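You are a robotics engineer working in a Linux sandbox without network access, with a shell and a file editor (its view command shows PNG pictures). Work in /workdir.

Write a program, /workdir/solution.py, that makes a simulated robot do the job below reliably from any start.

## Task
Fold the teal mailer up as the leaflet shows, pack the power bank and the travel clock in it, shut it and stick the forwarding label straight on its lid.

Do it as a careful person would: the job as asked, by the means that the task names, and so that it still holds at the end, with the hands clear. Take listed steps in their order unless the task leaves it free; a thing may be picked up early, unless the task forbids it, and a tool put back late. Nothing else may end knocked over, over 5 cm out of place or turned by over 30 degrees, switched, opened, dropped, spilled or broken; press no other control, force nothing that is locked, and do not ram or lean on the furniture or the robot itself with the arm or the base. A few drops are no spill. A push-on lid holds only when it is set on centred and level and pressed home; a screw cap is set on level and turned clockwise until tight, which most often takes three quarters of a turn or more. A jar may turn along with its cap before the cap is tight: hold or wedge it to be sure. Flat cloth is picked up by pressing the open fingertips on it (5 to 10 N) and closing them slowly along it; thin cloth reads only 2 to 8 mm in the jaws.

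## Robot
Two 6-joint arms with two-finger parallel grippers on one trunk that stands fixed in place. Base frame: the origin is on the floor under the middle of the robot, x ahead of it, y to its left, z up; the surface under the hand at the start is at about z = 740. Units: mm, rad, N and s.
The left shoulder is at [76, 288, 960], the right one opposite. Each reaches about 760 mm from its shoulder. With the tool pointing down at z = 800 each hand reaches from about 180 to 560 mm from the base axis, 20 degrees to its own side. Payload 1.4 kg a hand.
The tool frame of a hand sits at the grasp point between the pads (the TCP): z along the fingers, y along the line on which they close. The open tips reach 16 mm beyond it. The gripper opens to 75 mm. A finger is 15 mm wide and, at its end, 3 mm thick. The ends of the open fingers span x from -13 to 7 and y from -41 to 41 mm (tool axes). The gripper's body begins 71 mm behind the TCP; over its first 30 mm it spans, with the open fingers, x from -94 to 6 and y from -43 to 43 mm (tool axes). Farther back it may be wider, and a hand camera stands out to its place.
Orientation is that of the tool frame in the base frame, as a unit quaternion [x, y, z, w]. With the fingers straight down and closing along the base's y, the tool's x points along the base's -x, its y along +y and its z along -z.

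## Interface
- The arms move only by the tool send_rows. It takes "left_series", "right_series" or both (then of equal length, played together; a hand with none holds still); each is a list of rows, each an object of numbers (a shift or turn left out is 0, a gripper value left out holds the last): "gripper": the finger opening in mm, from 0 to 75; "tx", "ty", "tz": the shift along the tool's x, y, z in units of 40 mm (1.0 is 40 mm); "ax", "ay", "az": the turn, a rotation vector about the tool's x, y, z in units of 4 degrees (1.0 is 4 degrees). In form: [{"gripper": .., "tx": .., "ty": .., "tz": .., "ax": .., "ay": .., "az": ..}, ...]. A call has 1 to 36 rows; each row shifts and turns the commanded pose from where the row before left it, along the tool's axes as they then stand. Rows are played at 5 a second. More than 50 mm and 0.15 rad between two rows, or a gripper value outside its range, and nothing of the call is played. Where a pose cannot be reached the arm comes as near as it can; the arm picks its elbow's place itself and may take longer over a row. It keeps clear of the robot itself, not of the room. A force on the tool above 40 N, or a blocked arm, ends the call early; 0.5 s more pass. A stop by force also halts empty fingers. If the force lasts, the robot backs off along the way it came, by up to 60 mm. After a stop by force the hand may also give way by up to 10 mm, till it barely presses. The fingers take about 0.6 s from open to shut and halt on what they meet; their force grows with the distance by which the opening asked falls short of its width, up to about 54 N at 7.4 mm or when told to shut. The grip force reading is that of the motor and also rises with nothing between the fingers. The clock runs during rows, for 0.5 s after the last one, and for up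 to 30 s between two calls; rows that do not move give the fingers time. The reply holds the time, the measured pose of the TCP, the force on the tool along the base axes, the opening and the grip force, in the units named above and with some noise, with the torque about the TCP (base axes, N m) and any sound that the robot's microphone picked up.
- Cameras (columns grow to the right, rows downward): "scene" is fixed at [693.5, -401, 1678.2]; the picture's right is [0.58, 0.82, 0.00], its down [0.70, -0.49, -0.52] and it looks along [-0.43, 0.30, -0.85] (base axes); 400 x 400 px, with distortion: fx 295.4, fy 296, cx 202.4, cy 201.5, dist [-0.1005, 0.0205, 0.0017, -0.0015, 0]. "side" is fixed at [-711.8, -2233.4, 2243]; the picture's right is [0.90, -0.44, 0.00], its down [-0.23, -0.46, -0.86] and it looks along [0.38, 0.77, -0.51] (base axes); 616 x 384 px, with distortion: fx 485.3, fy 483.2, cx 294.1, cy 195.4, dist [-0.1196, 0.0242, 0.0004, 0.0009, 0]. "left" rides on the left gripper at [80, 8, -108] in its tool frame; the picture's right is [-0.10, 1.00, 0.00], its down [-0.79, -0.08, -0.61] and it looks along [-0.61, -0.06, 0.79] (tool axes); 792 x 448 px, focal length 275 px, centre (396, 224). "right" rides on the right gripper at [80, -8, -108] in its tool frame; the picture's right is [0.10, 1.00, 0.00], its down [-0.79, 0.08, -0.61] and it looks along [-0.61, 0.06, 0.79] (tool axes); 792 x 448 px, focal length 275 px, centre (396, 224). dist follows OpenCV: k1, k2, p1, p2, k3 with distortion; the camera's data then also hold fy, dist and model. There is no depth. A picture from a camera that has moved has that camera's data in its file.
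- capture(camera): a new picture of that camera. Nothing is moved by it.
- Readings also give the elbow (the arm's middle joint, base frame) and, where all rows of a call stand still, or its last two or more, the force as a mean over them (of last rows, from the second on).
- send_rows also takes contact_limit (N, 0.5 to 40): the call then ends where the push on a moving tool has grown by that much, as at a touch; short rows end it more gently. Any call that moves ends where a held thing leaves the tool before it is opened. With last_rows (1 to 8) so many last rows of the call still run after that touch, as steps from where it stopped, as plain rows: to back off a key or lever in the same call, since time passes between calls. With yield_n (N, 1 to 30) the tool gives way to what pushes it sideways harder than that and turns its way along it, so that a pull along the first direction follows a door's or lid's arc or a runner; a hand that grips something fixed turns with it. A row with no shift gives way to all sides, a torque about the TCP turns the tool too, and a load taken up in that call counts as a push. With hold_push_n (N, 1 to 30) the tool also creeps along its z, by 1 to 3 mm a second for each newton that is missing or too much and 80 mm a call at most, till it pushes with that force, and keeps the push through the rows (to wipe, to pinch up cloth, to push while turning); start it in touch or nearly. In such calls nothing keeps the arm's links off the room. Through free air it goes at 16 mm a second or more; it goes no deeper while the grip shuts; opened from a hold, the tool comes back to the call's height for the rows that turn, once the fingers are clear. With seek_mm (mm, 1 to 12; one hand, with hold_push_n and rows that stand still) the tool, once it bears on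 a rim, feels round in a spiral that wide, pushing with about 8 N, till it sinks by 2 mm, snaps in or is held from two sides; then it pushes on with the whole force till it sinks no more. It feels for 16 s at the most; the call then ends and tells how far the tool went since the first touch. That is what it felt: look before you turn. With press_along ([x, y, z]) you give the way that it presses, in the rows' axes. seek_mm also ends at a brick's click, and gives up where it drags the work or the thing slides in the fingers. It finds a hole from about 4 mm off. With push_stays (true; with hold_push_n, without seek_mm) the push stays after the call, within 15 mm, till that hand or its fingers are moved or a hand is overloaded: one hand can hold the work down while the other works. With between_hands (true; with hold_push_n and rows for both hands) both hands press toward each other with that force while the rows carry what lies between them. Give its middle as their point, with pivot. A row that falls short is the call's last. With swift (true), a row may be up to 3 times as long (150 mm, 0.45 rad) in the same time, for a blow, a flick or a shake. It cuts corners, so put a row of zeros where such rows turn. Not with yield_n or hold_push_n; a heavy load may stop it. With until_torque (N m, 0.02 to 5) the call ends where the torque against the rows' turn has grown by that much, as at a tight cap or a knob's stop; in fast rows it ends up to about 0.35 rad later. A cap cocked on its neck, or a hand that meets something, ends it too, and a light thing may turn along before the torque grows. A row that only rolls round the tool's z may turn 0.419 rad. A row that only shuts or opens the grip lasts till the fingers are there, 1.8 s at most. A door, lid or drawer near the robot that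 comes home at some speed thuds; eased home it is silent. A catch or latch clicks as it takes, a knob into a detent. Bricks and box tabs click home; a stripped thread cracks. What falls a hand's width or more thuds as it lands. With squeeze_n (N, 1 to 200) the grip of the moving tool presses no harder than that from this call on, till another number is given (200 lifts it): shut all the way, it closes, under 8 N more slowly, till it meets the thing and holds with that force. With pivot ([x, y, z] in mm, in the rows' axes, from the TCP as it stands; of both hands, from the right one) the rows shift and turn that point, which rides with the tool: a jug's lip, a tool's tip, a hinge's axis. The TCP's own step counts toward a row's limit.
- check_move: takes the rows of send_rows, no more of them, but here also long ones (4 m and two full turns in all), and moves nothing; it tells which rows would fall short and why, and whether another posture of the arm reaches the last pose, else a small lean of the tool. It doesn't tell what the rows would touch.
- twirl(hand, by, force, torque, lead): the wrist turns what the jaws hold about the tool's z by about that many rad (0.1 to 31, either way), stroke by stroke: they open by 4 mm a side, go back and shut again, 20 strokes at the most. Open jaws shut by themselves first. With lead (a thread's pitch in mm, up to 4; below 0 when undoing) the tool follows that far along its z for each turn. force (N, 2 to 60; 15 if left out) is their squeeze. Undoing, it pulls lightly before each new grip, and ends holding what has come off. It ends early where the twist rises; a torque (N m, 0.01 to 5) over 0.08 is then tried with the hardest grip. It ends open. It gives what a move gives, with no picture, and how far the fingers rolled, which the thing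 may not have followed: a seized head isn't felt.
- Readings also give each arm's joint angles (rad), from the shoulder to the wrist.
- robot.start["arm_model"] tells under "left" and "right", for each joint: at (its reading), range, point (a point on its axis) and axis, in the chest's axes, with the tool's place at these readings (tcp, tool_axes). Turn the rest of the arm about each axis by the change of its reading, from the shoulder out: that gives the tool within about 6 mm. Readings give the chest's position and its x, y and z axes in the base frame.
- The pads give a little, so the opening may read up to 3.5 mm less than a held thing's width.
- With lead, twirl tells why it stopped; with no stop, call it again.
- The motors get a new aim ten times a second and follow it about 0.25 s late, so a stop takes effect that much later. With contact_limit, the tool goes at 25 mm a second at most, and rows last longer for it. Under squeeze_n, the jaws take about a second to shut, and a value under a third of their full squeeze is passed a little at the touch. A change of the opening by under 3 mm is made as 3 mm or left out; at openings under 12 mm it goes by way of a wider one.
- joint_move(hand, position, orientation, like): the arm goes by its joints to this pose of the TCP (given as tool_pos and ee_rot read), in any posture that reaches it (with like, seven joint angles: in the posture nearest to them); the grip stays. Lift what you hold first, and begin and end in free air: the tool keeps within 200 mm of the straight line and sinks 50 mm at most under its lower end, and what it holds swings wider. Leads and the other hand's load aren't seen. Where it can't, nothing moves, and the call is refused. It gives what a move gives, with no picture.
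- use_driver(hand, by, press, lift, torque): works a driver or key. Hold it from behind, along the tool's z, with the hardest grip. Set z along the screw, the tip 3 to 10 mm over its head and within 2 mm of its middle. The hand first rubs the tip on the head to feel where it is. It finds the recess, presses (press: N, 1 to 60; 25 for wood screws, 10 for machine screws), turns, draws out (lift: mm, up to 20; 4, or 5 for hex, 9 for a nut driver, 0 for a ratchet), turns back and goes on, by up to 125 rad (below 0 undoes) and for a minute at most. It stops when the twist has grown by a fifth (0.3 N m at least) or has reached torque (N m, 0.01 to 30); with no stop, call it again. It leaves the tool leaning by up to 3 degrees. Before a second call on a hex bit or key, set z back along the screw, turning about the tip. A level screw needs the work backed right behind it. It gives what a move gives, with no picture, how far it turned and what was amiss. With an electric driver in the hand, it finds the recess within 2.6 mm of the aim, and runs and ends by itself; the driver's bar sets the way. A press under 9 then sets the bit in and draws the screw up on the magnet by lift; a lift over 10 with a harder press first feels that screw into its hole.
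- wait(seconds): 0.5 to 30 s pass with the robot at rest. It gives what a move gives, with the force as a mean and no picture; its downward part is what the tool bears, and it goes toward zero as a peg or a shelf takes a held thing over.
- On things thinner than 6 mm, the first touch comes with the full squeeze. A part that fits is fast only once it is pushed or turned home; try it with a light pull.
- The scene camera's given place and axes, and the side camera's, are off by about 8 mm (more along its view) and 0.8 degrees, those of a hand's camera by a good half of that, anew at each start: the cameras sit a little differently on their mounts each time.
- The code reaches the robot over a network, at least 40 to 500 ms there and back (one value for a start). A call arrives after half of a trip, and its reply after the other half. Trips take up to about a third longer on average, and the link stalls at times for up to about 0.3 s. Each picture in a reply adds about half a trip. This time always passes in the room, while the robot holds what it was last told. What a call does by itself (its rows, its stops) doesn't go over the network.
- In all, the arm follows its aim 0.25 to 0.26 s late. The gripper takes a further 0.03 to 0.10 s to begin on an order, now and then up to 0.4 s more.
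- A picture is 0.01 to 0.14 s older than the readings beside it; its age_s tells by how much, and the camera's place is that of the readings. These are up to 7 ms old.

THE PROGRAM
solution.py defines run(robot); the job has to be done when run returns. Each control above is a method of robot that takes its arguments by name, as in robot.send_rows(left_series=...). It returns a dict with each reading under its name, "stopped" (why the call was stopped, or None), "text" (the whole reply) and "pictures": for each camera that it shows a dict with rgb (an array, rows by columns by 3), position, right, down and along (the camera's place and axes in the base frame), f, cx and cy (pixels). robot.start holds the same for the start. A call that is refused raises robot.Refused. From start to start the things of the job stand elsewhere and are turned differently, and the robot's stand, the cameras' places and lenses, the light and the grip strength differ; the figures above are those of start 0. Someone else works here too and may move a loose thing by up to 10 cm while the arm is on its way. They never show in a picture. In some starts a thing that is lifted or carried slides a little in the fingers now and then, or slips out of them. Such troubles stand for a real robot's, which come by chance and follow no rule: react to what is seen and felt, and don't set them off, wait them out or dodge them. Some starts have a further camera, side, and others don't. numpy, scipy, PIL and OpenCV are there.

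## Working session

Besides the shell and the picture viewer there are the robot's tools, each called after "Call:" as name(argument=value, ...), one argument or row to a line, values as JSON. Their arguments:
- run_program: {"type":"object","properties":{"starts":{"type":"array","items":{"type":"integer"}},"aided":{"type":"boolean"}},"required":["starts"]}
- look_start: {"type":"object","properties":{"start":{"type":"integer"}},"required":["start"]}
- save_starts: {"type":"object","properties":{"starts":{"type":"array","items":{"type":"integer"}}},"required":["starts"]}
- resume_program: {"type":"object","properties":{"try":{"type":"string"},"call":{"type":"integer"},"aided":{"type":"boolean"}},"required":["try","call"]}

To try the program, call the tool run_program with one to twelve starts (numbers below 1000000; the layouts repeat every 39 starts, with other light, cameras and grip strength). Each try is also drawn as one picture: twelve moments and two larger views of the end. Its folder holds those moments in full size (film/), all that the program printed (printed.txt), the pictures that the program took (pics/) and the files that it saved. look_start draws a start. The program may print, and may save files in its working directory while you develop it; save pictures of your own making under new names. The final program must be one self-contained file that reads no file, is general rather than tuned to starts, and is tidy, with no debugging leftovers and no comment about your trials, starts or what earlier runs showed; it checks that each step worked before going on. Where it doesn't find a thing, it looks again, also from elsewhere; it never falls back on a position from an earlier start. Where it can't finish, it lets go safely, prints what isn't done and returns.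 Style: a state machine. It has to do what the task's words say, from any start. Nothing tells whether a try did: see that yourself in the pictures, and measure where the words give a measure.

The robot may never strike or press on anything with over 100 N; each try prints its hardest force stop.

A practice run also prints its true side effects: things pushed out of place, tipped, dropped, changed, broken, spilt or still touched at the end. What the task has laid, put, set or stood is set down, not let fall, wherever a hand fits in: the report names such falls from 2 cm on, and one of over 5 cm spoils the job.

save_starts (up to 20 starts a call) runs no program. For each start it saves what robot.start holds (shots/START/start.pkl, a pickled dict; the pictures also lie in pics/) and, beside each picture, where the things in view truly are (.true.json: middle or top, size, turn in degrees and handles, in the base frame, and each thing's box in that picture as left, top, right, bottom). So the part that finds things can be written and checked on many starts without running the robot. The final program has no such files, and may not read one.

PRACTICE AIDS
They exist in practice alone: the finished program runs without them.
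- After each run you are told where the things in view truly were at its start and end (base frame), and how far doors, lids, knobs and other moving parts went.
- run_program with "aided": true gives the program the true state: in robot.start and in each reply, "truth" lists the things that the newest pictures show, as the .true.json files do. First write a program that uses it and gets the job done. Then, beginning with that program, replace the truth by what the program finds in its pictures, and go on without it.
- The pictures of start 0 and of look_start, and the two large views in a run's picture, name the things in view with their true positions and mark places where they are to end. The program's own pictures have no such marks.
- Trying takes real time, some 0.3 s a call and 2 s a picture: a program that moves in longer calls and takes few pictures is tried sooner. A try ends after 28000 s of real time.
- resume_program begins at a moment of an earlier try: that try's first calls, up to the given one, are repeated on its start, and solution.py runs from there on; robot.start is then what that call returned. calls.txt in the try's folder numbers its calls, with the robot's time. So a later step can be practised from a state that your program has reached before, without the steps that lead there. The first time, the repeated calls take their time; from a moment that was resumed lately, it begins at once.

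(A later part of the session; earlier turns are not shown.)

```bash
cd /workdir; cat src/job.py
```

```text
# ---------------------------------------------------------------- the job

class State(enum.Enum):
    SURVEY = 'finding the things'
    RAISE_EAR = 'raising a front ear'
    RAISE_FRONT = 'raising the front wall'
    FOLD_FRONT = 'folding the front wall'
    FOLD_BACK = 'folding the back wall'
    FOLD_EARS = 'folding the ears'
    ROLL_SIDES = 'rolling in the sides'
    PACK = 'packing the power bank and the travel clock'
    BEND_TUCK = 'folding the tuck flap'
    CURL_WINGS = 'folding the wings'
    SHUT = 'shutting the lid'
    PEEL_LABEL = 'peeling off the label'
    LAY_LABEL = 'laying the label on the lid'
    PRESS_LABEL = 'pressing the label down'
    FINISH = 'checking the parcel'
    RECOVER = 'letting go and looking again'
    GIVE_UP = 'giving up'
    DONE = 'done'


class Job(Bench):
    """The state machine. Each state checks its own goal: it moves on if that is met, else works and comes up again."""
    MOST_VISITS = 14

    def __init__(self, robot):
        super().__init__(robot)
        self.troubles = Setback, robot.Refused
        self.state = self.pending = State.SURVEY
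        self.visits, self.tries, self.staged = Counter(), Counter(), None
        self.items = [Thing('power bank', (46, 88, 17), 'white', 8), Thing('travel clock', (54, 72, 18), 'red', 7)]
        self.label = Thing('forwarding label', (*2 * LABEL, 0), 'white', 0)
        self.rolled, self.parked, self.packed, self.former = set(), set(), {}, {}

    def run(self):
        while self.state is not State.DONE:
            self.state = self.step(self.state)

    def step(self, state):
        self.visits[state] += 1
        if state not in (State.RECOVER, State.GIVE_UP):
            self.pending = state
        if self.visits[state] > self.MOST_VISITS * (1 + (state is State.RECOVER)):
            return State.GIVE_UP
        try:
            return getattr(self, state.name.lower())()
        except self.troubles as trouble:
            print(f'While {state.value}: {trouble}.')
            return State.DONE if state is State.GIVE_UP else State.RECOVER

    def measure(self, name, bar):
        """The angle of a crease, known well enough to tell on which side of a bar it lies."""
        if not self.inspect(name, np.clip(abs(self.belief.angle(name) - bar) / 2.5, 3.5, 6)):
            self.belief.expect(name, self.former.pop(name, self.belief.angle(name)), 25)
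            if not self.inspect(name, 5):
                raise Setback(f'cannot make out how the {name} stands')
        return self.belief.angle(name)

    def short(self, name, least):
        """Whether a crease needs more work; each finished try lowers the bar a little."""
        least -= 3 * self.tries[name]
        return self.measure(name, least) < least

    def expect(self, **angles):
        """A stroke is about to bring creases to some angles, or may fail to."""
        for name, angle in angles.items():
            self.former[name] = self.belief.angle(name)
            self.belief.expect(name, angle, max(12, abs(angle - self.former[name]) / 4))

    def site(self, fold, loss=None):
        """A place with room for a fold, a stroke and a hold for it; items that are in the way are set aside."""
        loose = [item for item in self.unpacked if item.name not in self.parked]
        with self.planner.ignoring(item.name for item in loose):
            place, work, hold = self.planner.station(fold, self.hold, loss)
            swept = [rim_at(place, work.shapes)]
            if loose and not self.belief.lies_at(place):
                swept.append(rim_at(self.planner.passage(place), self.belief.shape))
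        for item in loose:
            gaps = [item.block.gaps(points).min() for points in swept]
            gaps += [(item.block.gaps(stroke.balls[0]) - Bulk.RADII).min() for stroke in (work, hold) if stroke]
            if min(gaps) < 18:
                self.pick(item, ANY_GRIP)
                self.set_aside()
        return place, work, hold

    def stage(self, fold, loss=None):
        """Bring the mailer to where a fold has room and hold it there. Gives the stroke for it, another if it comes up again."""
        if fold is self.staged and self.latest:
            self.planner.failures[self.latest.key] += 1
        self.staged, self.latest = fold, None
        place, work, hold = self.site(fold, loss)
        for _ in range(12):
            if self.belief.lies_at(place):
                break
            if self.belief.angle('front') > 70:
                self.carry(place, TRAY_CLAMP if len(self.rolled) == 2 else FRONT_CLAMP, hold)
            else:
                self.drag(place)
                place, work, hold = self.site(fold)
        else:
            raise Setback('the mailer will not go to its place')
        if hold:
            self.take(hold)
            self.bear()
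        else:
            self.release()
            self.stand_back([OTHER[work.hand]])
        return self.choose(fold.works, work.hand, work)

    # ---- finding things

    @property
    def unpacked(self):
        return [item for item in self.items if item.name not in self.packed]

    def survey(self):
        shots = self.overview()
        self.belief.put((400, 25, -90), 150, 100)
        if not (self.locate(shots[2], 150, range(0, 360, 30)) and self.locate(shots[3], 50, [0])):
            raise Setback('the mailer was not found')
        for shot in shots[:2] + shots[4:]:
            self.learn([shot], reaches=(24, 16, 10, 6))
        self.chart(shots)
        for hand in HANDS:
            self.stand_back([OTHER[hand]])
            weights, closer = np.zeros(Belief.SIZE), []
            weights[Belief.ARM[hand]] = 1 / ArmModel.SPREAD
            for _ in range(5):
                target = apply(self.belief.box(), self.planner.random.uniform((-90, -70, 0), (90, 90, 0)))
                outlooks = self.outlooks([hand], target, lambda shot: self.belief.gain(shot, weights), distance=(150, 230), count=12)
                closer.append(self.view(outlooks))
                self.notice(closer[-1], 0.3, 0.1)
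            self.belief.see_fingertips(closer + [shot for shot in shots if shot.hand == hand])
        self.chart(shots)
        for thing in self.items + [self.label]:
            if thing.pose is None:
                self.seek(thing)
                self.chart(shots)
        return State.RAISE_EAR

    def chart(self, shots):
        """Note where the things are, and where the table is bare."""
        for shot in shots:
            self.belief.aim(shot, self.belief.mean)
        for thing in self.items + [self.label]:
            self.spot(thing, shots)
        self.planner.ground = Ground(shots, self.belief.box() @ BLANK.frames(self.belief.shape), self.planner.blocks.values())

    def spot(self, thing, shots):
        """Look in some pictures for an item on the table, or for the label on its feeder, with its x axis pointing off it."""
        grounds = [(FEEDER_TOP, 'dark')] if thing is self.label else [(TABLE_Z, 'table')]
        matches = [(*match, shot) for shot in shots for ground in grounds for match in thing.find(shot, *ground)]
        if not matches:
            return False
        _, pose, shot = min(matches, key=lambda match: match[0])
        if thing is self.label:
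            sides = np.array([[(way * x, y, 0) for x in (50, 70, 90) for y in (-30, 0, 30)] for way in BOTH])
            dark = Colours(sample(shot.image, shot.pixels(apply(pose, sides)))).dark.mean(1)
            thing.pose = pose @ frame(rot_z(180 * dark.argmin()))
            self.planner.blocks['feeder'] = Block(thing.pose @ frame(None, (-49, 0, -38)), (60, 60, 38))
        else:
            thing.put(pose)
            self.planner.blocks[thing.name] = thing.block
        return True

    def seek(self, thing):
        """Look for a thing where it was last seen, then all over the table."""
        last = (430, 350 if thing is self.label else -300, TABLE_Z) if thing.pose is None else thing.pose[:3, 3]
        places = sorted(itertools.product((320, 560), range(-440, 441, 220), [TABLE_Z]), key=lambda place: np.linalg.norm(np.subtract(place, last)))
        for target in np.array([last] + places):
            hand = max(self.free_hands, key=lambda hand: SIDE[hand] * target[1])
            self.stand_back([OTHER[hand]])
            if self.spot(thing, [self.gaze(hand, target)]):
                return
        raise Setback(f'the {thing.name} was not found')

    # ---- folding the tray

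    def raise_ear(self):
        if not self.short(FIRST_EAR, 19):
            return State.RAISE_FRONT
        stroke = self.stage(RAISE_EAR)
        self.approach(stroke)
        self.expect(**{FIRST_EAR: 20})
        self.leg(stroke, 'press', rest=2)
        self.leg(stroke, 'shut', rest=3, squeeze_n=13)
        self.leg(stroke, 'roll', angle=7, rest=2)
        self.leg(stroke, 'open', rest=1)
        self.leg(stroke, 'leave', squeeze_n=200)
        self.look(stroke.hand, 4, 1.5)
        return State.RAISE_EAR

    def bite(self, stroke, **angles):
        """Take a flap by its faces."""
        self.approach(stroke)
        self.expect(**angles)
        self.leg(stroke, 'in', step=6, rest=1)
        self.leg(stroke, 'shut', rest=3)
        self.shut_on(stroke.hand, 1, 5)

    def swing(self, stroke, iron, **angles):
        """Fold a bitten flap over, iron its crease for some seconds, and ease it back to where it will stay."""
        self.expect(**angles)
        self.leg(stroke, 'over', step=9, rest=1)
        if iron:
            self.press(stroke, 'iron', rest=1)
            self.rig.pause(iron)
        self.leg(stroke, 'back', step=8, rest=2)
        self.rig.grip(stroke.hand, 36)
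        self.leg(stroke, 'leave')
        self.look(stroke.hand, 10, 3)

    def raise_front(self):
        if not self.short('front', 36):
            return State.FOLD_FRONT
        if self.short(FIRST_EAR, 17):
            return State.RAISE_EAR
        stroke = self.stage(RAISE_FRONT)
        self.bite(stroke, **{FIRST_EAR: 25})
        self.release()
        self.stand_back([OTHER[stroke.hand]])
        self.swing(stroke, 0, front=45)
        return State.RAISE_FRONT

    def fold_front(self):
        if not self.short('front', 82):
            return State.FOLD_BACK
        stroke = self.stage(FOLD_FRONT)
        self.bite(stroke)
        self.swing(stroke, 8, front=90, front_earL=-20, front_earR=-20)
        self.tries['front'] += 1
        return State.FOLD_FRONT

    def fold_back(self):
        """Where the flat lid leaves no room to iron the crease, the wall is raised half way first."""
        if not self.short('back', 80):
            return State.FOLD_EARS
        try:
            stroke, iron, rest = self.stage(FOLD_BACK), 8, 86
        except NoRoom:
            stroke, iron, rest = self.stage(RAISE_BACK), 0, 45
        if stroke.legs['in'].raised:
            self.steer(frame(None, 30 * UP))
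            self.belief.lift(24, 4)
        self.bite(stroke, **{BACK_EAR: 10})
        self.belief.lift(0, 0)
        stroke.reshape(BLANK.changed(self.belief.shape, back=stroke.shapes[0, BLANK.index['back']]))
        goals = {self.hold.hand: self.anchor, stroke.hand: self.belief.box() @ stroke.legs['shut'].poses}
        self.rig.play({hand: self.rig.along(hand, goal, step=8) for hand, goal in goals.items()}, rest=2)
        self.release()
        self.stand_back([OTHER[stroke.hand]])
        self.swing(stroke, iron, back=rest, back_earL=0, back_earR=0)
        self.tries['back'] += iron > 0
        return State.FOLD_BACK

    def poke(self, fold, **angles):
        stroke = self.stage(fold)
        self.approach(stroke)
        self.expect(**angles)
        self.follow(stroke, 'over')
        self.leg(stroke, 'back', step=8)
        self.leg(stroke, 'leave')
        self.belief.loosen(0, 0, 4)
        self.look(stroke.hand)

    def lying(self, end):
        """Whether a side still lies on the table."""
        return sum(map(self.belief.angle, side_panels(end)[:3])) < LYING

    def open_ear(self, ends):
        """An ear, at some ends, that would be in the way of its side."""
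        return next((ear for ear in sorted(FOLD_EAR) if ear[-1] in ends and self.lying(ear[-1]) and self.short(ear, 80)), None)

    def fold_ears(self):
        ear = self.open_ear('LR')
        if ear is None:
            return State.ROLL_SIDES
        wing = {'wing' + ear[-1]: self.belief.angle('wing' + ear[-1])} if ear.startswith('back') else {}
        self.poke(FOLD_EAR[ear], **{ear: 88}, **wing)
        self.tries[ear] += 1
        return State.FOLD_EARS

    def roll_sides(self):
        end = next((end for end in 'LR' if end not in self.rolled), None)
        if end is None:
            return State.PACK
        if self.rig.clicks >= 2:
            self.belief.lock(front=89.5, back=89.5, **dict(zip(side_panels(end), (89.5, 82, 97.5, 89.5, 89.5))))
            self.rolled.add(end)
            self.rig.clicks = 0
            self.look(ROLL[end].stations[0][0], 6, 2)
        elif self.open_ear(end):
            return State.FOLD_EARS
        elif self.measure('wing' + end, 9) > 9:
            self.poke(FLATTEN[end], **{'wing' + end: 0})
        elif not self.rolled and self.short('back', 85):
            self.nudge(self.stage(NUDGE))
        else:
            self.roll(end, self.stage(ROLL[end]))
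        return State.ROLL_SIDES

    def nudge(self, stroke):
        self.approach(stroke)
        self.expect(back=87)
        self.leg(stroke, 'push', step=8, rest=2)
        self.leg(stroke, 'leave', step=6)
        self.look(stroke.hand)
        self.tries['back'] += 1

    def roll(self, end, stroke):
        """Get a finger under a side, tilting the mailer if that side lies flat, and roll it in."""
        hand, near, panels = stroke.hand, stroke.legs['near'], side_panels(end)[:3]
        if self.lying(end):
            self.latest = stroke
            self.travel(hand, self.belief.box() @ near.poses[0], near.openings[0])
            self.look(hand)
            box, edge = self.belief.box(), -SIGN[end] * FLOOR_X * X
            self.steer(box @ placed(rot_y(-8 * SIGN[end]), edge, edge) @ inverse(box))
            self.rig.move(hand, box @ backed(near.poses[1], [0, -30]), step=8, rest=2)
            self.bear()
            self.expect(**dict(zip(panels, (50, 10, 3))))
        else:
            self.approach(stroke)
        self.leg(stroke, 'up', step=8)
        self.follow(stroke, 'over')
        self.expect(**dict(zip(panels, (51, 53, 62))))
        for i in range(3):
            self.leg(stroke, 'down', slice(i, i + 1), step=5, rest=1)
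        self.release()
        self.stand_back([OTHER[hand]])
        self.seat(stroke)

    def seat(self, stroke):
        """Pinch a rolled side and rock it till its tabs click; pinching it aslant frees tabs that catch on the floor."""
        caught = True
        for _ in range(5):
            self.leg(stroke, 'wide' if caught else 'loose', step=5, angle=4, rest=1)
            self.rig.grip(stroke.hand, 0, rest=4, squeeze_n=30)
< truncated lines 343-377 >
... rotate(rot_z(np.arange(0, 360, 15)), X)
        room = self.planner.table_room((top + shifts).reshape(-1, 3)).reshape(10, -1)
        shifts = shifts[:, np.argmax(np.minimum(room, 60).mean(0) - 0.15 * np.linalg.norm(top + shifts[-1] - PARKING.mean(0), axis=1))]
        self.travel('right', box @ near.poses[0], near.openings[0])
        if not self.moved(item, stroke):
            self.arrive(stroke, 'near', slice(1, None), tolerance=2)
            self.leg(stroke, 'press', rest=1)
            self.rig.move('right', frame(None, shifts) @ box @ press.poses[-1], None, press.forces[-1] + 3 * unit(shifts[0]), press.point, step=6, rest=2)
            self.rig.move('right', lifted(self.arms['right'].tool, [3, 12, 50]))
            item.pose = frame(None, shifts[-1]) @ item.pose
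            self.planner.blocks[item.name] = item.block

    def moved(self, item, stroke):
        """Look whether an item is still where a stroke has it; the stroke follows a small shift."""
        before, box, shot = item.pose, self.belief.box(), self.rig.shot(stroke.hand)
        if not (self.spot(item, [shot]) or item.stays(shot, 6)):
            self.seek(item)
            return True
        stroke.shift(inverse(box) @ item.pose @ inverse(before) @ box)
        return (np.array(apart(before, item.pose)) > (14, 10)).any()

    def pick(self, item, *kinds):
        """Take an item up from the table. Gives the kind of grip."""
        self.release()
        self.stand_back(['left'])
        for _ in range(5):
            kind, stroke = self.grasp(item, kinds)
            near = stroke.legs['near']
            self.travel('right', self.belief.box() @ near.poses[0], near.openings[0])
            if not self.moved(item, stroke):
                self.arrive(stroke, 'near', slice(1, None), tolerance=2)
                if not self.moved(item, stroke):
                    break
        else:
            raise Setback(f'the {item.name} does not stay put')
        self.leg(stroke, 'near', slice(1, None))
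        self.leg(stroke, 'in', step=6, rest=2)
        self.rig.grip('right', 0, rest=6, squeeze_n=25)
        self.loads['right'] = Load(item, stroke, item.points_in(self.arms['right'].tool))
        del self.planner.blocks[item.name]
        self.check_load()
        self.leg(stroke, 'near', slice(1, None), rest=1)
        self.check_load()
        return kind

    def check_load(self):
        item = self.loads['right'].thing
        if abs(self.arms['right'].width - 2 * item.half[0]) > 8:
            del self.loads['right']
            item.pose = frame(item.pose[:3, :3], (*self.arms['right'].tool[:2, 3], TABLE_Z))
            raise Setback(f'the {item.name} is not in the fingers')

    def set_down(self, stroke):
        self.check_load()
        self.leg(stroke, 'in', step=5, rest=2)
        self.rig.grip('right', stroke.legs['in'].openings[0], squeeze_n=200)
        del self.loads['right']
        self.leg(stroke, 'near', slice(None, None, -1), rest=1)

    def set_aside(self):
        """Put the item that is held on the table, well out of the mailer's way and where it can be taken up for packing."""
        item, grip, _ = self.loads['right']
        box, planner, options = self.belief.box(), self.planner, []
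        kinds = dict(skew=[0], **grip.kept('facing', 'lean', 'tilt', 'along')), dict(LEVEL_GRIP, lean=PACKING_LEANS[:1])
        room = np.minimum(planner.table_room(PARKING), 85)
        worth = 3 * room + np.minimum(np.linalg.norm(PARKING[:, :2] - FLAT_PLACE[:2], axis=1), 400)
        for rank, place in enumerate(PARKING[np.argsort(-worth)[:(room > 55).sum()]]):
            for pose in frame(rot_z(np.array([65, 90, 115, 245, 270, 295])), place):
                down, up = (planner.best([Family(thing_stroke(inverse(box) @ pose, item.half), **kind)], 'right') for kind in kinds)
                if down:
                    options.append((min(down.score, up.score if up else -50) - 0.3 * rank, down, pose))
            if rank > 5 and any(score > 0 for score, _, _ in options):
                break
        if not options:
            raise Setback(f'there is no room to set the {item.name} down')
        _, stroke, pose = max(options, key=lambda option: option[0])
        self.travel('right', box @ stroke.legs['near'].poses[1], 0)
        self.set_down(stroke)
        item.pose = pose
        planner.blocks[item.name] = item.block
        self.parked.add(item.name)

    def inside(self, item, shot):
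        """Whether a picture shows an item in the mailer; notes the floor that it covers."""
        cells = item.cells_inside(shot, self.belief.box(), self.belief.shape)
        if len(cells) > 25:
            self.packed[item.name] = cells
            self.planner.blocks.pop(item.name, None)
        return item.name in self.packed

    def slot_for(self, item):
        """Where in the mailer an item goes: beside the other if there is room, else on it."""
        filled = np.concatenate([np.zeros((0, 3)), *self.packed.values()])
        overlap, x = min(((np.abs(filled[:, 0] - x) < item.half[0] - 3).sum(), x) for x in (-SLOT, SLOT))
        pose = frame(None, (x, 4, CARD / 2 + (filled[:, 2].max() if overlap > 20 else 0)))
        return Family(thing_stroke(pose, item.half, 8), facing=BOTH, lean=PACKING_LEANS, tilt=[-10 * np.sign(x)], skew=[0], along=[0])

    def pack(self):
        if not self.unpacked:
            return State.BEND_TUCK
        item = self.unpacked[0]
        if item.name not in self.planner.blocks:
            shot = self.gaze('right', self.belief.box()[:3, 3])
            self.notice(shot)
            if not self.inside(item, shot):
                self.seek(item)
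            return State.PACK
        stroke = self.stage(Fold([self.slot_for(item)], [], PACKING_PLACE))
        if self.pick(item, dict(LEVEL_GRIP, **stroke.kept('lean')), ANY_GRIP) is ANY_GRIP:
            self.set_aside()
            return State.PACK
        self.approach(stroke)
        self.set_down(stroke)
        self.inside(item, self.rig.shot('right'))
        return State.PACK

    # ---- shutting

    def bend_tuck(self):
        if not self.short('tuck', 50):
            return State.CURL_WINGS
        stroke = self.stage(BEND_TUCK)
        self.bite(stroke)
        self.swing(stroke, 0, tuck=58, lid=0)
        self.tries['tuck'] += 1
        return State.BEND_TUCK

    def curl_wings(self):
        for end in 'LR':
            wing = 'wing' + end
            if self.short(wing, 84):
                stroke = self.stage(CURL[end])
                self.approach(stroke)
                self.expect(**{wing: 88})
                self.follow(stroke, 'over', slice(1, None), tolerance=6, most=12)
                self.leg(stroke, 'shut', step=5, rest=3, squeeze_n=15)
                self.leg(stroke, 'back', step=6, squeeze_n=200)
                self.leg(stroke, 'leave')
                self.belief.loosen(0, 0, 4)
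                self.look(stroke.hand)
                self.tries[wing] += 1
                return State.CURL_WINGS
        return State.SHUT

    def shut(self):
        if not self.short('lid', 86):
            return State.FINISH if self.visits[State.PRESS_LABEL] else State.PEEL_LABEL
        if self.belief.angle('lid') > 76:
            self.take(self.stage(PRESS_LID))
            self.release()
            self.expect(lid=89)
            self.tries['lid'] += 1
            return State.SHUT
        peels = self.peels()
        stroke = self.stage(SHUT, lambda place: self.peel_for(peels, place)[0] if peels else 0)
        self.approach(stroke)
        self.expect(lid=90, tuck=90)
        offset = self.follow(stroke, 'over', slice(1, None), 3, rest=1)
        for name in ('shut', 'swing', 'lower', 'press'):
            offset = self.follow(stroke, name, tolerance=3, offset=offset, rest=1)
        self.leg(stroke, 'leave', step=6)
        self.look(stroke.hand, 6, 2)
        return State.SHUT

    # ---- the label

    def laying(self, grip):
        """The strokes that can lay the label after another has taken it."""
        return [Family(lay_stroke, slope=(25, 30, 35), **grip.kept(*LABEL_HOLD))]

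    def peels(self):
        """The best stroke that takes the label for each way of having it in the fingers, the best first."""
        edge = inverse(self.belief.box()) @ self.label.pose @ frame(None, (LABEL[0] - OVERHANG) * X)
        shape, best = BLANK.changed(self.belief.shape, lid=90), {}
        for stroke in self.planner.strokes([Family(peel_stroke(edge), **LABEL_GRIP)], self.belief.box(), shape, ['left'], count=40, limit=400):
            best.setdefault(np.r_[tuple(stroke.kept(*LABEL_HOLD).values())].tobytes(), stroke)
        return list(best.values())

    def peel_for(self, peels, place):
        """The peel that best suits the shut mailer at a place, and how much worse it and its laying are than need be."""
        shape, best = BLANK.changed(self.belief.shape, lid=90), (60.0, None)
        for peel in peels:
            loss = peels[0].score - peel.score
            if loss < best[0]:
                for lay in self.planner.strokes(self.laying(peel), box_at(place), shape, ['left']):
                    best = min(best, (loss + Planner.AMPLE - lay.score, peel), key=lambda option: option[0])
        return best

    def peel_label(self):
        self.stand_back()
        self.seek(self.label)
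        stroke = self.peel_for(self.peels(), self.belief.place)[1]
        if stroke is None:
            raise Setback('the left hand has no room to take the label and lay it')
        near = stroke.legs['near']
        self.travel('left', self.belief.box() @ near.poses[0], near.openings[0])
        self.arrive(stroke, 'near', slice(1, None))
        if self.visits[State.PEEL_LABEL] < 3 and not self.label.stays(self.rig.shot('left')):
            raise Setback('the label has moved')
        self.arrive(stroke, 'in', step=6)
        for i in range(4):
            self.leg(stroke, 'shut', slice(i, i + 1), step=3, rest=1)
        self.rig.grip('left', 0)
        self.loads['left'] = Load(self.label, stroke, self.label.points_in(self.belief.box() @ stroke.legs['in'].poses[0]))
        self.leg(stroke, 'peel', step=5, rest=4)
        self.leg(stroke, 'lift', step=5, rest=1)
        return State.LAY_LABEL

    def see_label(self, pose, hinge=None):
        """The pose of the label in a frame that it should have, over the lid, if it can be seen there."""
        for _ in range(3):
            shot = self.gaze('right', pose[:3, 3], 215)
            self.notice(shot)
            for _, seen in self.label.find(shot.within(pose), 0, 'card', hinge):
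                if np.linalg.norm(seen[:3, 3]) < 50:
                    return frame(rot_z(wrap(2 * heading(seen[:3, 0])) / 2), seen[:3, 3])
        return None

    def lay_label(self):
        if 'left' not in self.loads:
            return State.PEEL_LABEL
        stroke, arm = self.choose(self.laying(self.loads['left'].stroke), 'left'), self.arms['left']
        side, lean, along = (stroke.values[name][0] for name in LABEL_HOLD)
        tip = vectors(LABEL[0] - LABEL_BITE, along, 0)
        self.travel('left', self.belief.box() @ stroke.legs['near'].poses[0], 0)
        self.arrive(stroke, 'near', slice(1, None), step=6)
        seen = self.see_label(arm.tool @ inverse(label_grip(side, lean, 0, tip)), 0.75 * tip)
        if seen is None:
            if self.spot(self.label, [self.gaze('left', self.label.pose[:3, 3])]):
                del self.loads['left']
            raise Setback('the label is not to be seen in the fingers')
        stroke.shift(LABEL_PLACE @ inverse(seen) @ inverse(LABEL_PLACE))
        self.arrive(stroke, 'down', slice(0, 1), step=4)
        self.leg(stroke, 'down', slice(1, None), step=4, rest=1)
        self.take(self.choose(PIN, 'right'))
        self.rig.grip('left', 10)
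        del self.loads['left']
        self.leg(stroke, 'out', step=4, rest=1)
        return State.PRESS_LABEL

    def press_label(self):
        for dabs in DABS:
            self.release()
            self.stand_back(['left'])
            self.take(self.choose(dabs, 'right'))
        self.release()
        return State.FINISH

    # ---- ending

    def finish(self):
        seen = self.see_label(self.belief.box() @ LABEL_PLACE)
        if self.measure('lid', 76) < 76:
            return State.SHUT
        if seen is None or (np.array(apart(seen, np.eye(4))) > (15, 5)).any():
            print('Not done: the label is not seen to lie straight in its place.')
        self.stand_back()
        return State.DONE

    def back_off(self, hand):
        """Bring a hand up from the work, by the first way that is open to it; an empty one opens."""
        arm = self.arms[hand]
        ways = [lifted(arm.tool, 50), frame(None, (30, 0, 50)) @ arm.tool]
        if hand not in self.loads:
            self.rig.grip(hand, min(arm.width + 30, WIDE), squeeze_n=200)
            ways.insert(0, backed(arm.tool, 60)[0])
        for goal in ways:
            q, spare = arm.model.solve(goal)
            if spare > 0 and self.planner.body_gap(Bulk.centres(arm.chain.forward(q), arm.width)) > 5:
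                self.rig.move(hand, goal, step=8)
                break

    def let_go(self):
        """Bring both hands clear."""
        self.hold = None
        self.belief.lift(0, 0)
        for hand, arm in self.arms.items():
            if arm.tool[2, 3] < TABLE_Z + 200:
                self.back_off(hand)
        self.stand_back()
        if 'right' in self.loads:
            self.set_aside()
        for hand in HANDS:
            self.go_home(hand)

    def unload(self, hand):
        """Leave what a hand holds on bare table."""
        arm, places = self.arms[hand], PARKING * (1, -SIDE[hand], 1)
        tool = frame(DOWN, places[self.planner.table_room(places).argmax()])
        depth = max(-apply(frame(DOWN), self.loads[hand].points)[:, 2].min(), 18)
        self.travel(hand, lifted(tool, depth + 45), 0)
        self.rig.move(hand, lifted(tool, depth), step=5, rest=2)
        self.rig.grip(hand, WIDE, squeeze_n=200)
        del self.loads[hand]
        self.rig.move(hand, lifted(arm.tool, 70))

    def recover(self):
        self.let_go()
        if self.pending is not State.SURVEY:
            self.belief.loosen(10, 4, 7)
            shots = self.overview()
            if not any([self.notice(shot) for shot in shots[len(shots) // 3:]]):
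                raise Setback('the mailer does not look as it should')
            for item in self.unpacked:
                self.spot(item, shots)
        return self.pending

    def give_up(self):
        states = list(State)
        print('Not done:', ', '.join(state.value for state in states[states.index(self.pending):states.index(State.FINISH)]))
        with suppress(*self.troubles):
            self.let_go()
        for hand in list(self.loads):
            self.unload(hand)
        self.stand_back()
        return State.DONE


def run(robot):
    Job(robot).run()
```

```bash
cd /workdir; sed -n 340,380p src/job.py; cat src/bench.py
```

```text
        for _ in range(5):
            self.leg(stroke, 'wide' if caught else 'loose', step=5, angle=4, rest=1)
            self.rig.grip(stroke.hand, 0, rest=4, squeeze_n=30)
            self.leg(stroke, 'level', angle=2.5, rest=3)
            self.shut_on(stroke.hand, 6, 28)
            caught = self.arms[stroke.hand].width > 11
            if not caught and self.rig.clicks < 2:
                self.leg(stroke, 'seat', angle=2.5, rest=2)
            self.leg(stroke, 'ease', rest=1)
            if self.rig.clicks >= 2:
                break
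        self.leg(stroke, 'loose', step=5, angle=4, rest=1, squeeze_n=200)
        self.leg(stroke, 'leave')
        if self.rig.clicks < 2:
            raise Setback('the tabs did not click home')

    # ---- packing

    def grasp(self, item, kinds):
        """The first of some kinds of grip for which there is room, and a stroke that takes an item with it."""
        for _ in range(4):
            take = thing_stroke(inverse(self.belief.box()) @ item.pose, item.half)
            with self.planner.ignoring([item.name]):
                strokes = [self.planner.best([Family(take, **kind)], 'right') for kind in kinds]
                for kind, stroke in zip(kinds, strokes):
                    if stroke and stroke.margin > 2:
                        return kind, stroke
                self.draw_out(item)
            self.seek(item)
        raise Setback(f'the {item.name} is out of reach')

    def draw_out(self, item):
        """Drag an item that cannot be grasped where it lies toward open table, under the fingertips."""
        box, top = self.belief.box(), apply(item.pose, 2 * item.half * UP)
        x, y, z = apply(inverse(box), top)
        stroke = self.choose([Family(press_stroke((), z, 24.0, 6.0), x=[x], y=[y], facing=ROUND, lean=(0, 15, 30, 45))], 'right')
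        near, press = stroke.legs['near'], stroke.legs['press']
        shifts = np.linspace(10, 100, 10)[:, None, None] * rotate(rot_z(np.arange(0, 360, 15)), X)
        room = self.planner.table_room((top + shifts).reshape(-1, 3)).reshape(10, -1)
        shifts = shifts[:, np.argmax(np.minimum(room, 60).mean(0) - 0.15 * np.linalg.norm(top + shifts[-1] - PARKING.mean(0), axis=1))]
        self.travel('right', box @ near.poses[0], near.openings[0])


# ---------------------------------------------------------------- looking, playing strokes and shifting the mailer

Load = namedtuple('Load', 'thing stroke points')


class Bench:
    """The robot at its table, with what it believes."""
    HOME = np.array([230.0, 330.0, 960.0])
    OUTLOOKS = (((320, 230, 990), 10, 65), ((300, 170, 980), 0, -5), ((330, 260, 975), 0, -60))

    def __init__(self, robot):
        self.rig = Rig(robot)
        self.arms = self.rig.arms
        self.belief = Belief({hand: arm.model for hand, arm in self.arms.items()})
        self.planner = Planner(self.arms, self.belief)
        self.hold, self.anchor, self.latest = None, None, None
        self.loads = {}

    # ---- going about

    @property
    def free_hands(self):
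        return [hand for hand in HANDS if hand not in self.loads and not (self.hold and self.hold.hand == hand)]

    def travel(self, hand, goal, opening):
        arm, load = self.arms[hand], self.loads.get(hand)
        path = self.planner.route(hand, goal, max(arm.width, 0 if load else opening), load and load.points)
        self.rig.play({hand: (arm.commands(path), None if load else opening)}, rest=2)

    def go_home(self, hand):
        goal = frame(DOWN, self.HOME * (1, SIDE[hand], 1))
        if apart(self.arms[hand].tool, goal)[0] > 30:
            self.travel(hand, goal, WIDE)

    def stand_back(self, hands=HANDS):
        for hand in hands:
            if hand in self.free_hands:
                self.go_home(hand)

    # ---- looking

    def overview(self):
        """Pictures of the whole table, from high above it."""
        shots = []
        for place, pitch, yaw in self.OUTLOOKS:
            goals = {hand: frame(rot_z(SIDE[hand] * yaw) @ rot_y(-pitch) @ DOWN, np.multiply(place, (1, SIDE[hand], 1)))
                     for hand in self.free_hands}
            self.rig.play({hand: self.rig.along(hand, goal, WIDE, step=28, angle=6) for hand, goal in goals.items()}, rest=3)
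            shots += [self.rig.shot(hand) for hand in goals]
        return shots

    def outlooks(self, hands, target, worth, **ranges):
        """Worth, hand and tool frame of some views of a target, the best first."""
        options = [(worth(shot), hand, tool) for hand in hands for tool, shot in self.planner.views(hand, target, **ranges)]
        return sorted(options, key=lambda option: -option[0])

    def view(self, outlooks):
        """Take a picture from the best of some outlooks."""
        if not outlooks:
            raise Setback('no camera can get a view')
        _, hand, tool = outlooks[0]
        self.travel(hand, tool, WIDE)
        return self.rig.shot(hand)

    def gaze(self, hand, target, nearest=180):
        """Take a picture of a target from as nearly above it as may be."""
        ranges = dict(steepness=(40, 88), distance=(nearest, 300))
        return self.view(self.outlooks([hand], target, lambda shot: unit(shot.camera[:3, 3] - target)[2], **ranges))

    def learn(self, shots, start=None, reaches=(16, 10, 6), least=0.62):
        """Fit the belief to pictures, if they bear it out."""
        mean, cov, found = self.belief.interpret(shots, start, reaches)
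        agreement = np.concatenate([edges.agreement() for edges in found])
        if len(agreement) >= 20 and agreement.mean() > least:
            self.belief.adopt(mean, cov)
            return True
        return False

    def locate(self, shot, reach, turns):
        """Find the mailer in a picture, within some reach and turns of where it is believed to be."""
        steps = np.arange(-reach, reach + 1, 50.0)
        start = self.belief.mean.copy()
        self.belief.aim(shot, start)
        place = cover([shot], self.belief.shape, self.belief.place + list(itertools.product(steps, steps, turns)))
        start[Belief.PLACE.start + np.array([0, 1, 5])] = place
        return self.learn([shot], start, (30, 20, 14, 9, 6), 0.68)

    def notice(self, shot, shift=2.0, twist=0.6):
        """Follow the mailer in a picture, however it has moved. Gives whether the picture made sense."""
        self.belief.loosen(shift, twist, 2.0)
        edges = len(self.belief.edges(shot, self.belief.mean).points)
        if edges < 25 or self.learn([shot]):
            return True
        before = self.belief.cov.copy()
        self.belief.loosen(12, 4, 10)
        if self.learn([shot], reaches=(28, 18, 12, 6), least=0.68):
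            return True
        self.belief.loosen(60, 25, 0)
        if edges > 120 and not self.hold and self.locate(shot, 100, (-30, 0, 30)):
            return True
        self.belief.cov = before
        return False

    def look(self, hand, shift=2.0, twist=0.6):
        """Look from where a hand is; if that makes no sense, look from elsewhere and come back."""
        arm = self.arms[hand]
        tool, opening = arm.tool, arm.opening
        if self.notice(self.rig.shot(hand), shift, twist):
            return
        place = self.belief.place
        if not any(self.notice(self.gaze(hand, self.belief.box()[:3, 3])) for _ in range(2)):
            raise Setback('the mailer does not look as it should')
        if self.belief.lies_at(place):
            self.travel(hand, tool, opening)

    def inspect(self, name, tolerance):
        """Whether looking makes the angle of a crease known to some degrees. A hand lets go if the other cannot see it."""
        panel = BLANK.index[name]
        weights = np.eye(Belief.SIZE)[Belief.SHAPE.start + panel]
        for attempt in range(4):
            if self.belief.doubt(name) <= tolerance:
                break
            target = apply(self.belief.box() @ BLANK.frames(self.belief.shape)[panel], (*BLANK.outlines[panel].mean(0), 0))
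            options = self.outlooks(self.free_hands, target, lambda shot: self.belief.gain(shot, weights), steepness=(20, 80), count=12)
            if self.hold and (attempt > 1 or not options or options[0][0] < self.belief.doubt(name) - tolerance):
                self.release()
            elif options:
                self.notice(self.view(options), 1, 0.3)
        return self.belief.doubt(name) <= tolerance

    # ---- strokes

    def leg(self, stroke, name, part=slice(None), openings=None, **options):
        leg, box = stroke.legs[name], self.belief.box()
        if openings is None and stroke.hand not in self.loads:
            openings = leg.openings[part]
        self.rig.move(stroke.hand, box @ leg.poses[part], openings, rotate(box[:3, :3], leg.forces[part]), leg.point, **options)

    def arrive(self, stroke, name, part=slice(None), tolerance=1.2, **options):
        """Play a leg and end exactly at its last pose."""
        leg = stroke.legs[name]
        self.leg(stroke, name, part, rest=2, **options)
        self.rig.settle(stroke.hand, self.belief.box() @ leg.poses[part][-1], leg.point, tolerance)

    def follow(self, stroke, name, part=slice(None), tolerance=4.0, most=22.0, offset=np.zeros(3), **options):
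        """Play a leg pose by pose, making up for how far the card holds the fingers back. Gives that amount."""
        leg, box, arm = stroke.legs[name], self.belief.box(), self.arms[stroke.hand]
        for pose, opening, force in list(zip(box @ leg.poses, leg.openings, rotate(box[:3, :3], leg.forces)))[part]:
            for _ in range(3):
                self.rig.move(stroke.hand, frame(None, offset) @ pose, opening, force, leg.point, step=7.5, **options)
                error = apply(pose, leg.point) - apply(arm.tool, leg.point)
                offset = offset + 0.8 * error
                offset *= min(1, most / np.linalg.norm(offset))
                if np.linalg.norm(error) < tolerance:
                    break
            if np.linalg.norm(error) > 32:
                raise Setback(f'something holds the {stroke.hand} hand back')
        return offset

    def press(self, stroke, name, **options):
        """Play a leg by its forces, never asking for a pose far beyond what the fingers have met."""
        leg, box, arm = stroke.legs[name], self.belief.box(), self.arms[stroke.hand]
        for pose, force in zip(box @ leg.poses, rotate(box[:3, :3], leg.forces)):
            ahead = (apply(pose, leg.point) - apply(arm.tool, leg.point)) @ unit(force)
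            self.rig.move(stroke.hand, frame(None, -max(ahead - 2, 0) * unit(force)) @ pose, None, force, leg.point, **options)

    def choose(self, families, hand, planned=None):
        stroke = self.planner.best(families, hand, planned)
        if stroke is None:
            raise Setback(f'the {hand} hand has no room for its stroke')
        return stroke

    def approach(self, stroke, tolerance=1.2):
        """Go to a stroke's start, look again, and come up close."""
        near, before, self.latest = stroke.legs['near'], self.belief.place, stroke
        self.stand_back([OTHER[stroke.hand]])
        self.travel(stroke.hand, self.belief.box() @ near.poses[0], near.openings[0])
        self.look(stroke.hand)
        if np.linalg.norm((self.belief.place - before) / (15, 15, 6)) > 1:
            raise Setback('the mailer has moved')
        stroke.reshape(self.belief.shape)
        self.arrive(stroke, 'near', slice(1, None), tolerance)

    def shut_on(self, hand, least, most):
        """Check that the shut fingers hold something of the right thickness."""
        if self.arms[hand].width >= most:
            self.rig.pause(1.5)
        if not least < self.arms[hand].width < most:
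            raise Setback(f'the {hand} fingers missed their hold')

    # ---- holding and shifting the mailer

    def take(self, hold):
        """Have a hand hold the mailer, by a wall between its fingers or by pressing on it."""
        if hold.same(self.hold):
            return
        self.release()
        self.approach(hold, 2 if 'in' in hold.legs else 3)
        box, arm = self.belief.box(), self.arms[hold.hand]
        self.anchor = box @ hold.legs['press'].poses[-1]
        if 'in' in hold.legs:
            self.arrive(hold, 'in', step=10)
            self.rig.grip(hold.hand, 0, rest=3, squeeze_n=200)
            self.shut_on(hold.hand, 1, 13)
            self.anchor = self.anchor @ inverse(box @ hold.legs['in'].poses[-1]) @ arm.tool
            self.belief.expect('front', hold.shapes[-1, BLANK.index['front']], 2)
            self.belief.lift(0, 1)
        else:
            self.leg(hold, 'press', rest=1)
        self.hold = hold

    def bear(self, share=1.0):
        """Bring the holding hand to its anchor, bearing down with a share of its push."""
        leg = self.hold.legs['press']
        forces = share * np.c_[[0.4, 0.8, 1]] * leg.forces[-1]
        self.rig.move(self.hold.hand, [self.anchor] * 3, None, forces, leg.point, step=10, angle=3, rest=2)

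    def steer(self, motion):
        """Move the held mailer from its place by a motion in the base frame, and keep it there."""
        goal = motion @ self.anchor
        self.rig.move(self.hold.hand, goal, step=8, angle=3, rest=2)
        self.rig.settle(self.hold.hand, goal)

    def release(self):
        if self.hold:
            hold, self.hold = self.hold, None
            self.rig.move(hold.hand, self.anchor, rest=1)
            if 'in' in hold.legs:
                self.rig.grip(hold.hand, 30)
                self.rig.move(hold.hand, backed(self.arms[hold.hand].tool, 65))
            else:
                self.rig.move(hold.hand, lifted(self.anchor, [10, 55]))
            self.belief.loosen(2, 0.6, 2)
            self.belief.lift(0, 0)

    def carry(self, place, handles, wanted):
        """Slide the mailer toward a place by one of its walls, as far as one hold can."""
        places = self.planner.passage(place)
        hold, count = self.planner.handle(handles, places, [self.hold, wanted])
        self.take(hold)
        self.stand_back()
        grip = inverse(self.belief.box()) @ self.anchor
        goals = box_at(places[:count]) @ grip
        self.rig.move(hold.hand, goals, step=14, angle=4, rest=2)
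        self.rig.settle(hold.hand, goals[-1])
        reached = self.arms[hold.hand].tool @ inverse(grip)
        self.belief.put((*reached[:2, 3], heading(reached[:3, 0])), 3, 1)
        self.belief.lift(0, 1)
        self.anchor = self.belief.box() @ grip

    def drag(self, place, friction=0.6, slip=0.2):
        """Drag the flat mailer toward a place under two fingertips, one stretch of the way."""
        self.release()
        start, places = self.belief.place, self.planner.passage(place)
        holds, count = self.planner.draggers(DRAGS, places)
        for hold in holds:
            if hold.gap_to(self.arms[OTHER[hold.hand]].balls) < 30:
                self.go_home(OTHER[hold.hand])
            self.travel(hold.hand, self.belief.box() @ hold.legs['near'].poses[0], 0)
        self.look(holds[0].hand)
        if not self.belief.lies_at(start):
            return
        start, places = self.belief.place, places[:count]
        track = np.concatenate([np.linspace(a, b, 4)[1:] for a, b in zip([start, *places], places)])
        track, presses, pulls = start + (1 + slip) * (track - start), {}, {}
        for hold in holds:
            leg, arm = hold.legs['press'], self.arms[hold.hand]
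            poses = box_at(np.r_[[start], track]) @ leg.poses[-1]
            steps = np.diff(apply(poses, leg.point), axis=0)
            forces = leg.forces[-1] - friction * leg.forces[-1, 2] * steps / np.maximum(np.linalg.norm(steps, axis=1, keepdims=True), 1.5)
            presses[hold.hand] = self.rig.along(hold.hand, self.belief.box() @ np.r_[hold.legs['near'].poses[1:], leg.poses],
                                                0, np.r_[[0 * UP], leg.forces], leg.point)
            pulls[hold.hand] = arm.joint_path(poses[1:]), forces, leg.point
        self.rig.play(presses, rest=1)
        self.belief.put(places[-1], 14, 5)
        self.rig.play({hand: (self.arms[hand].commands(*pull), None) for hand, pull in pulls.items()}, rest=2)
        self.rig.play({hand: self.rig.along(hand, lifted(arm.tool, [3, 12, 50])) for hand, arm in self.arms.items()}, rest=2)
        self.look(holds[0].hand)
```

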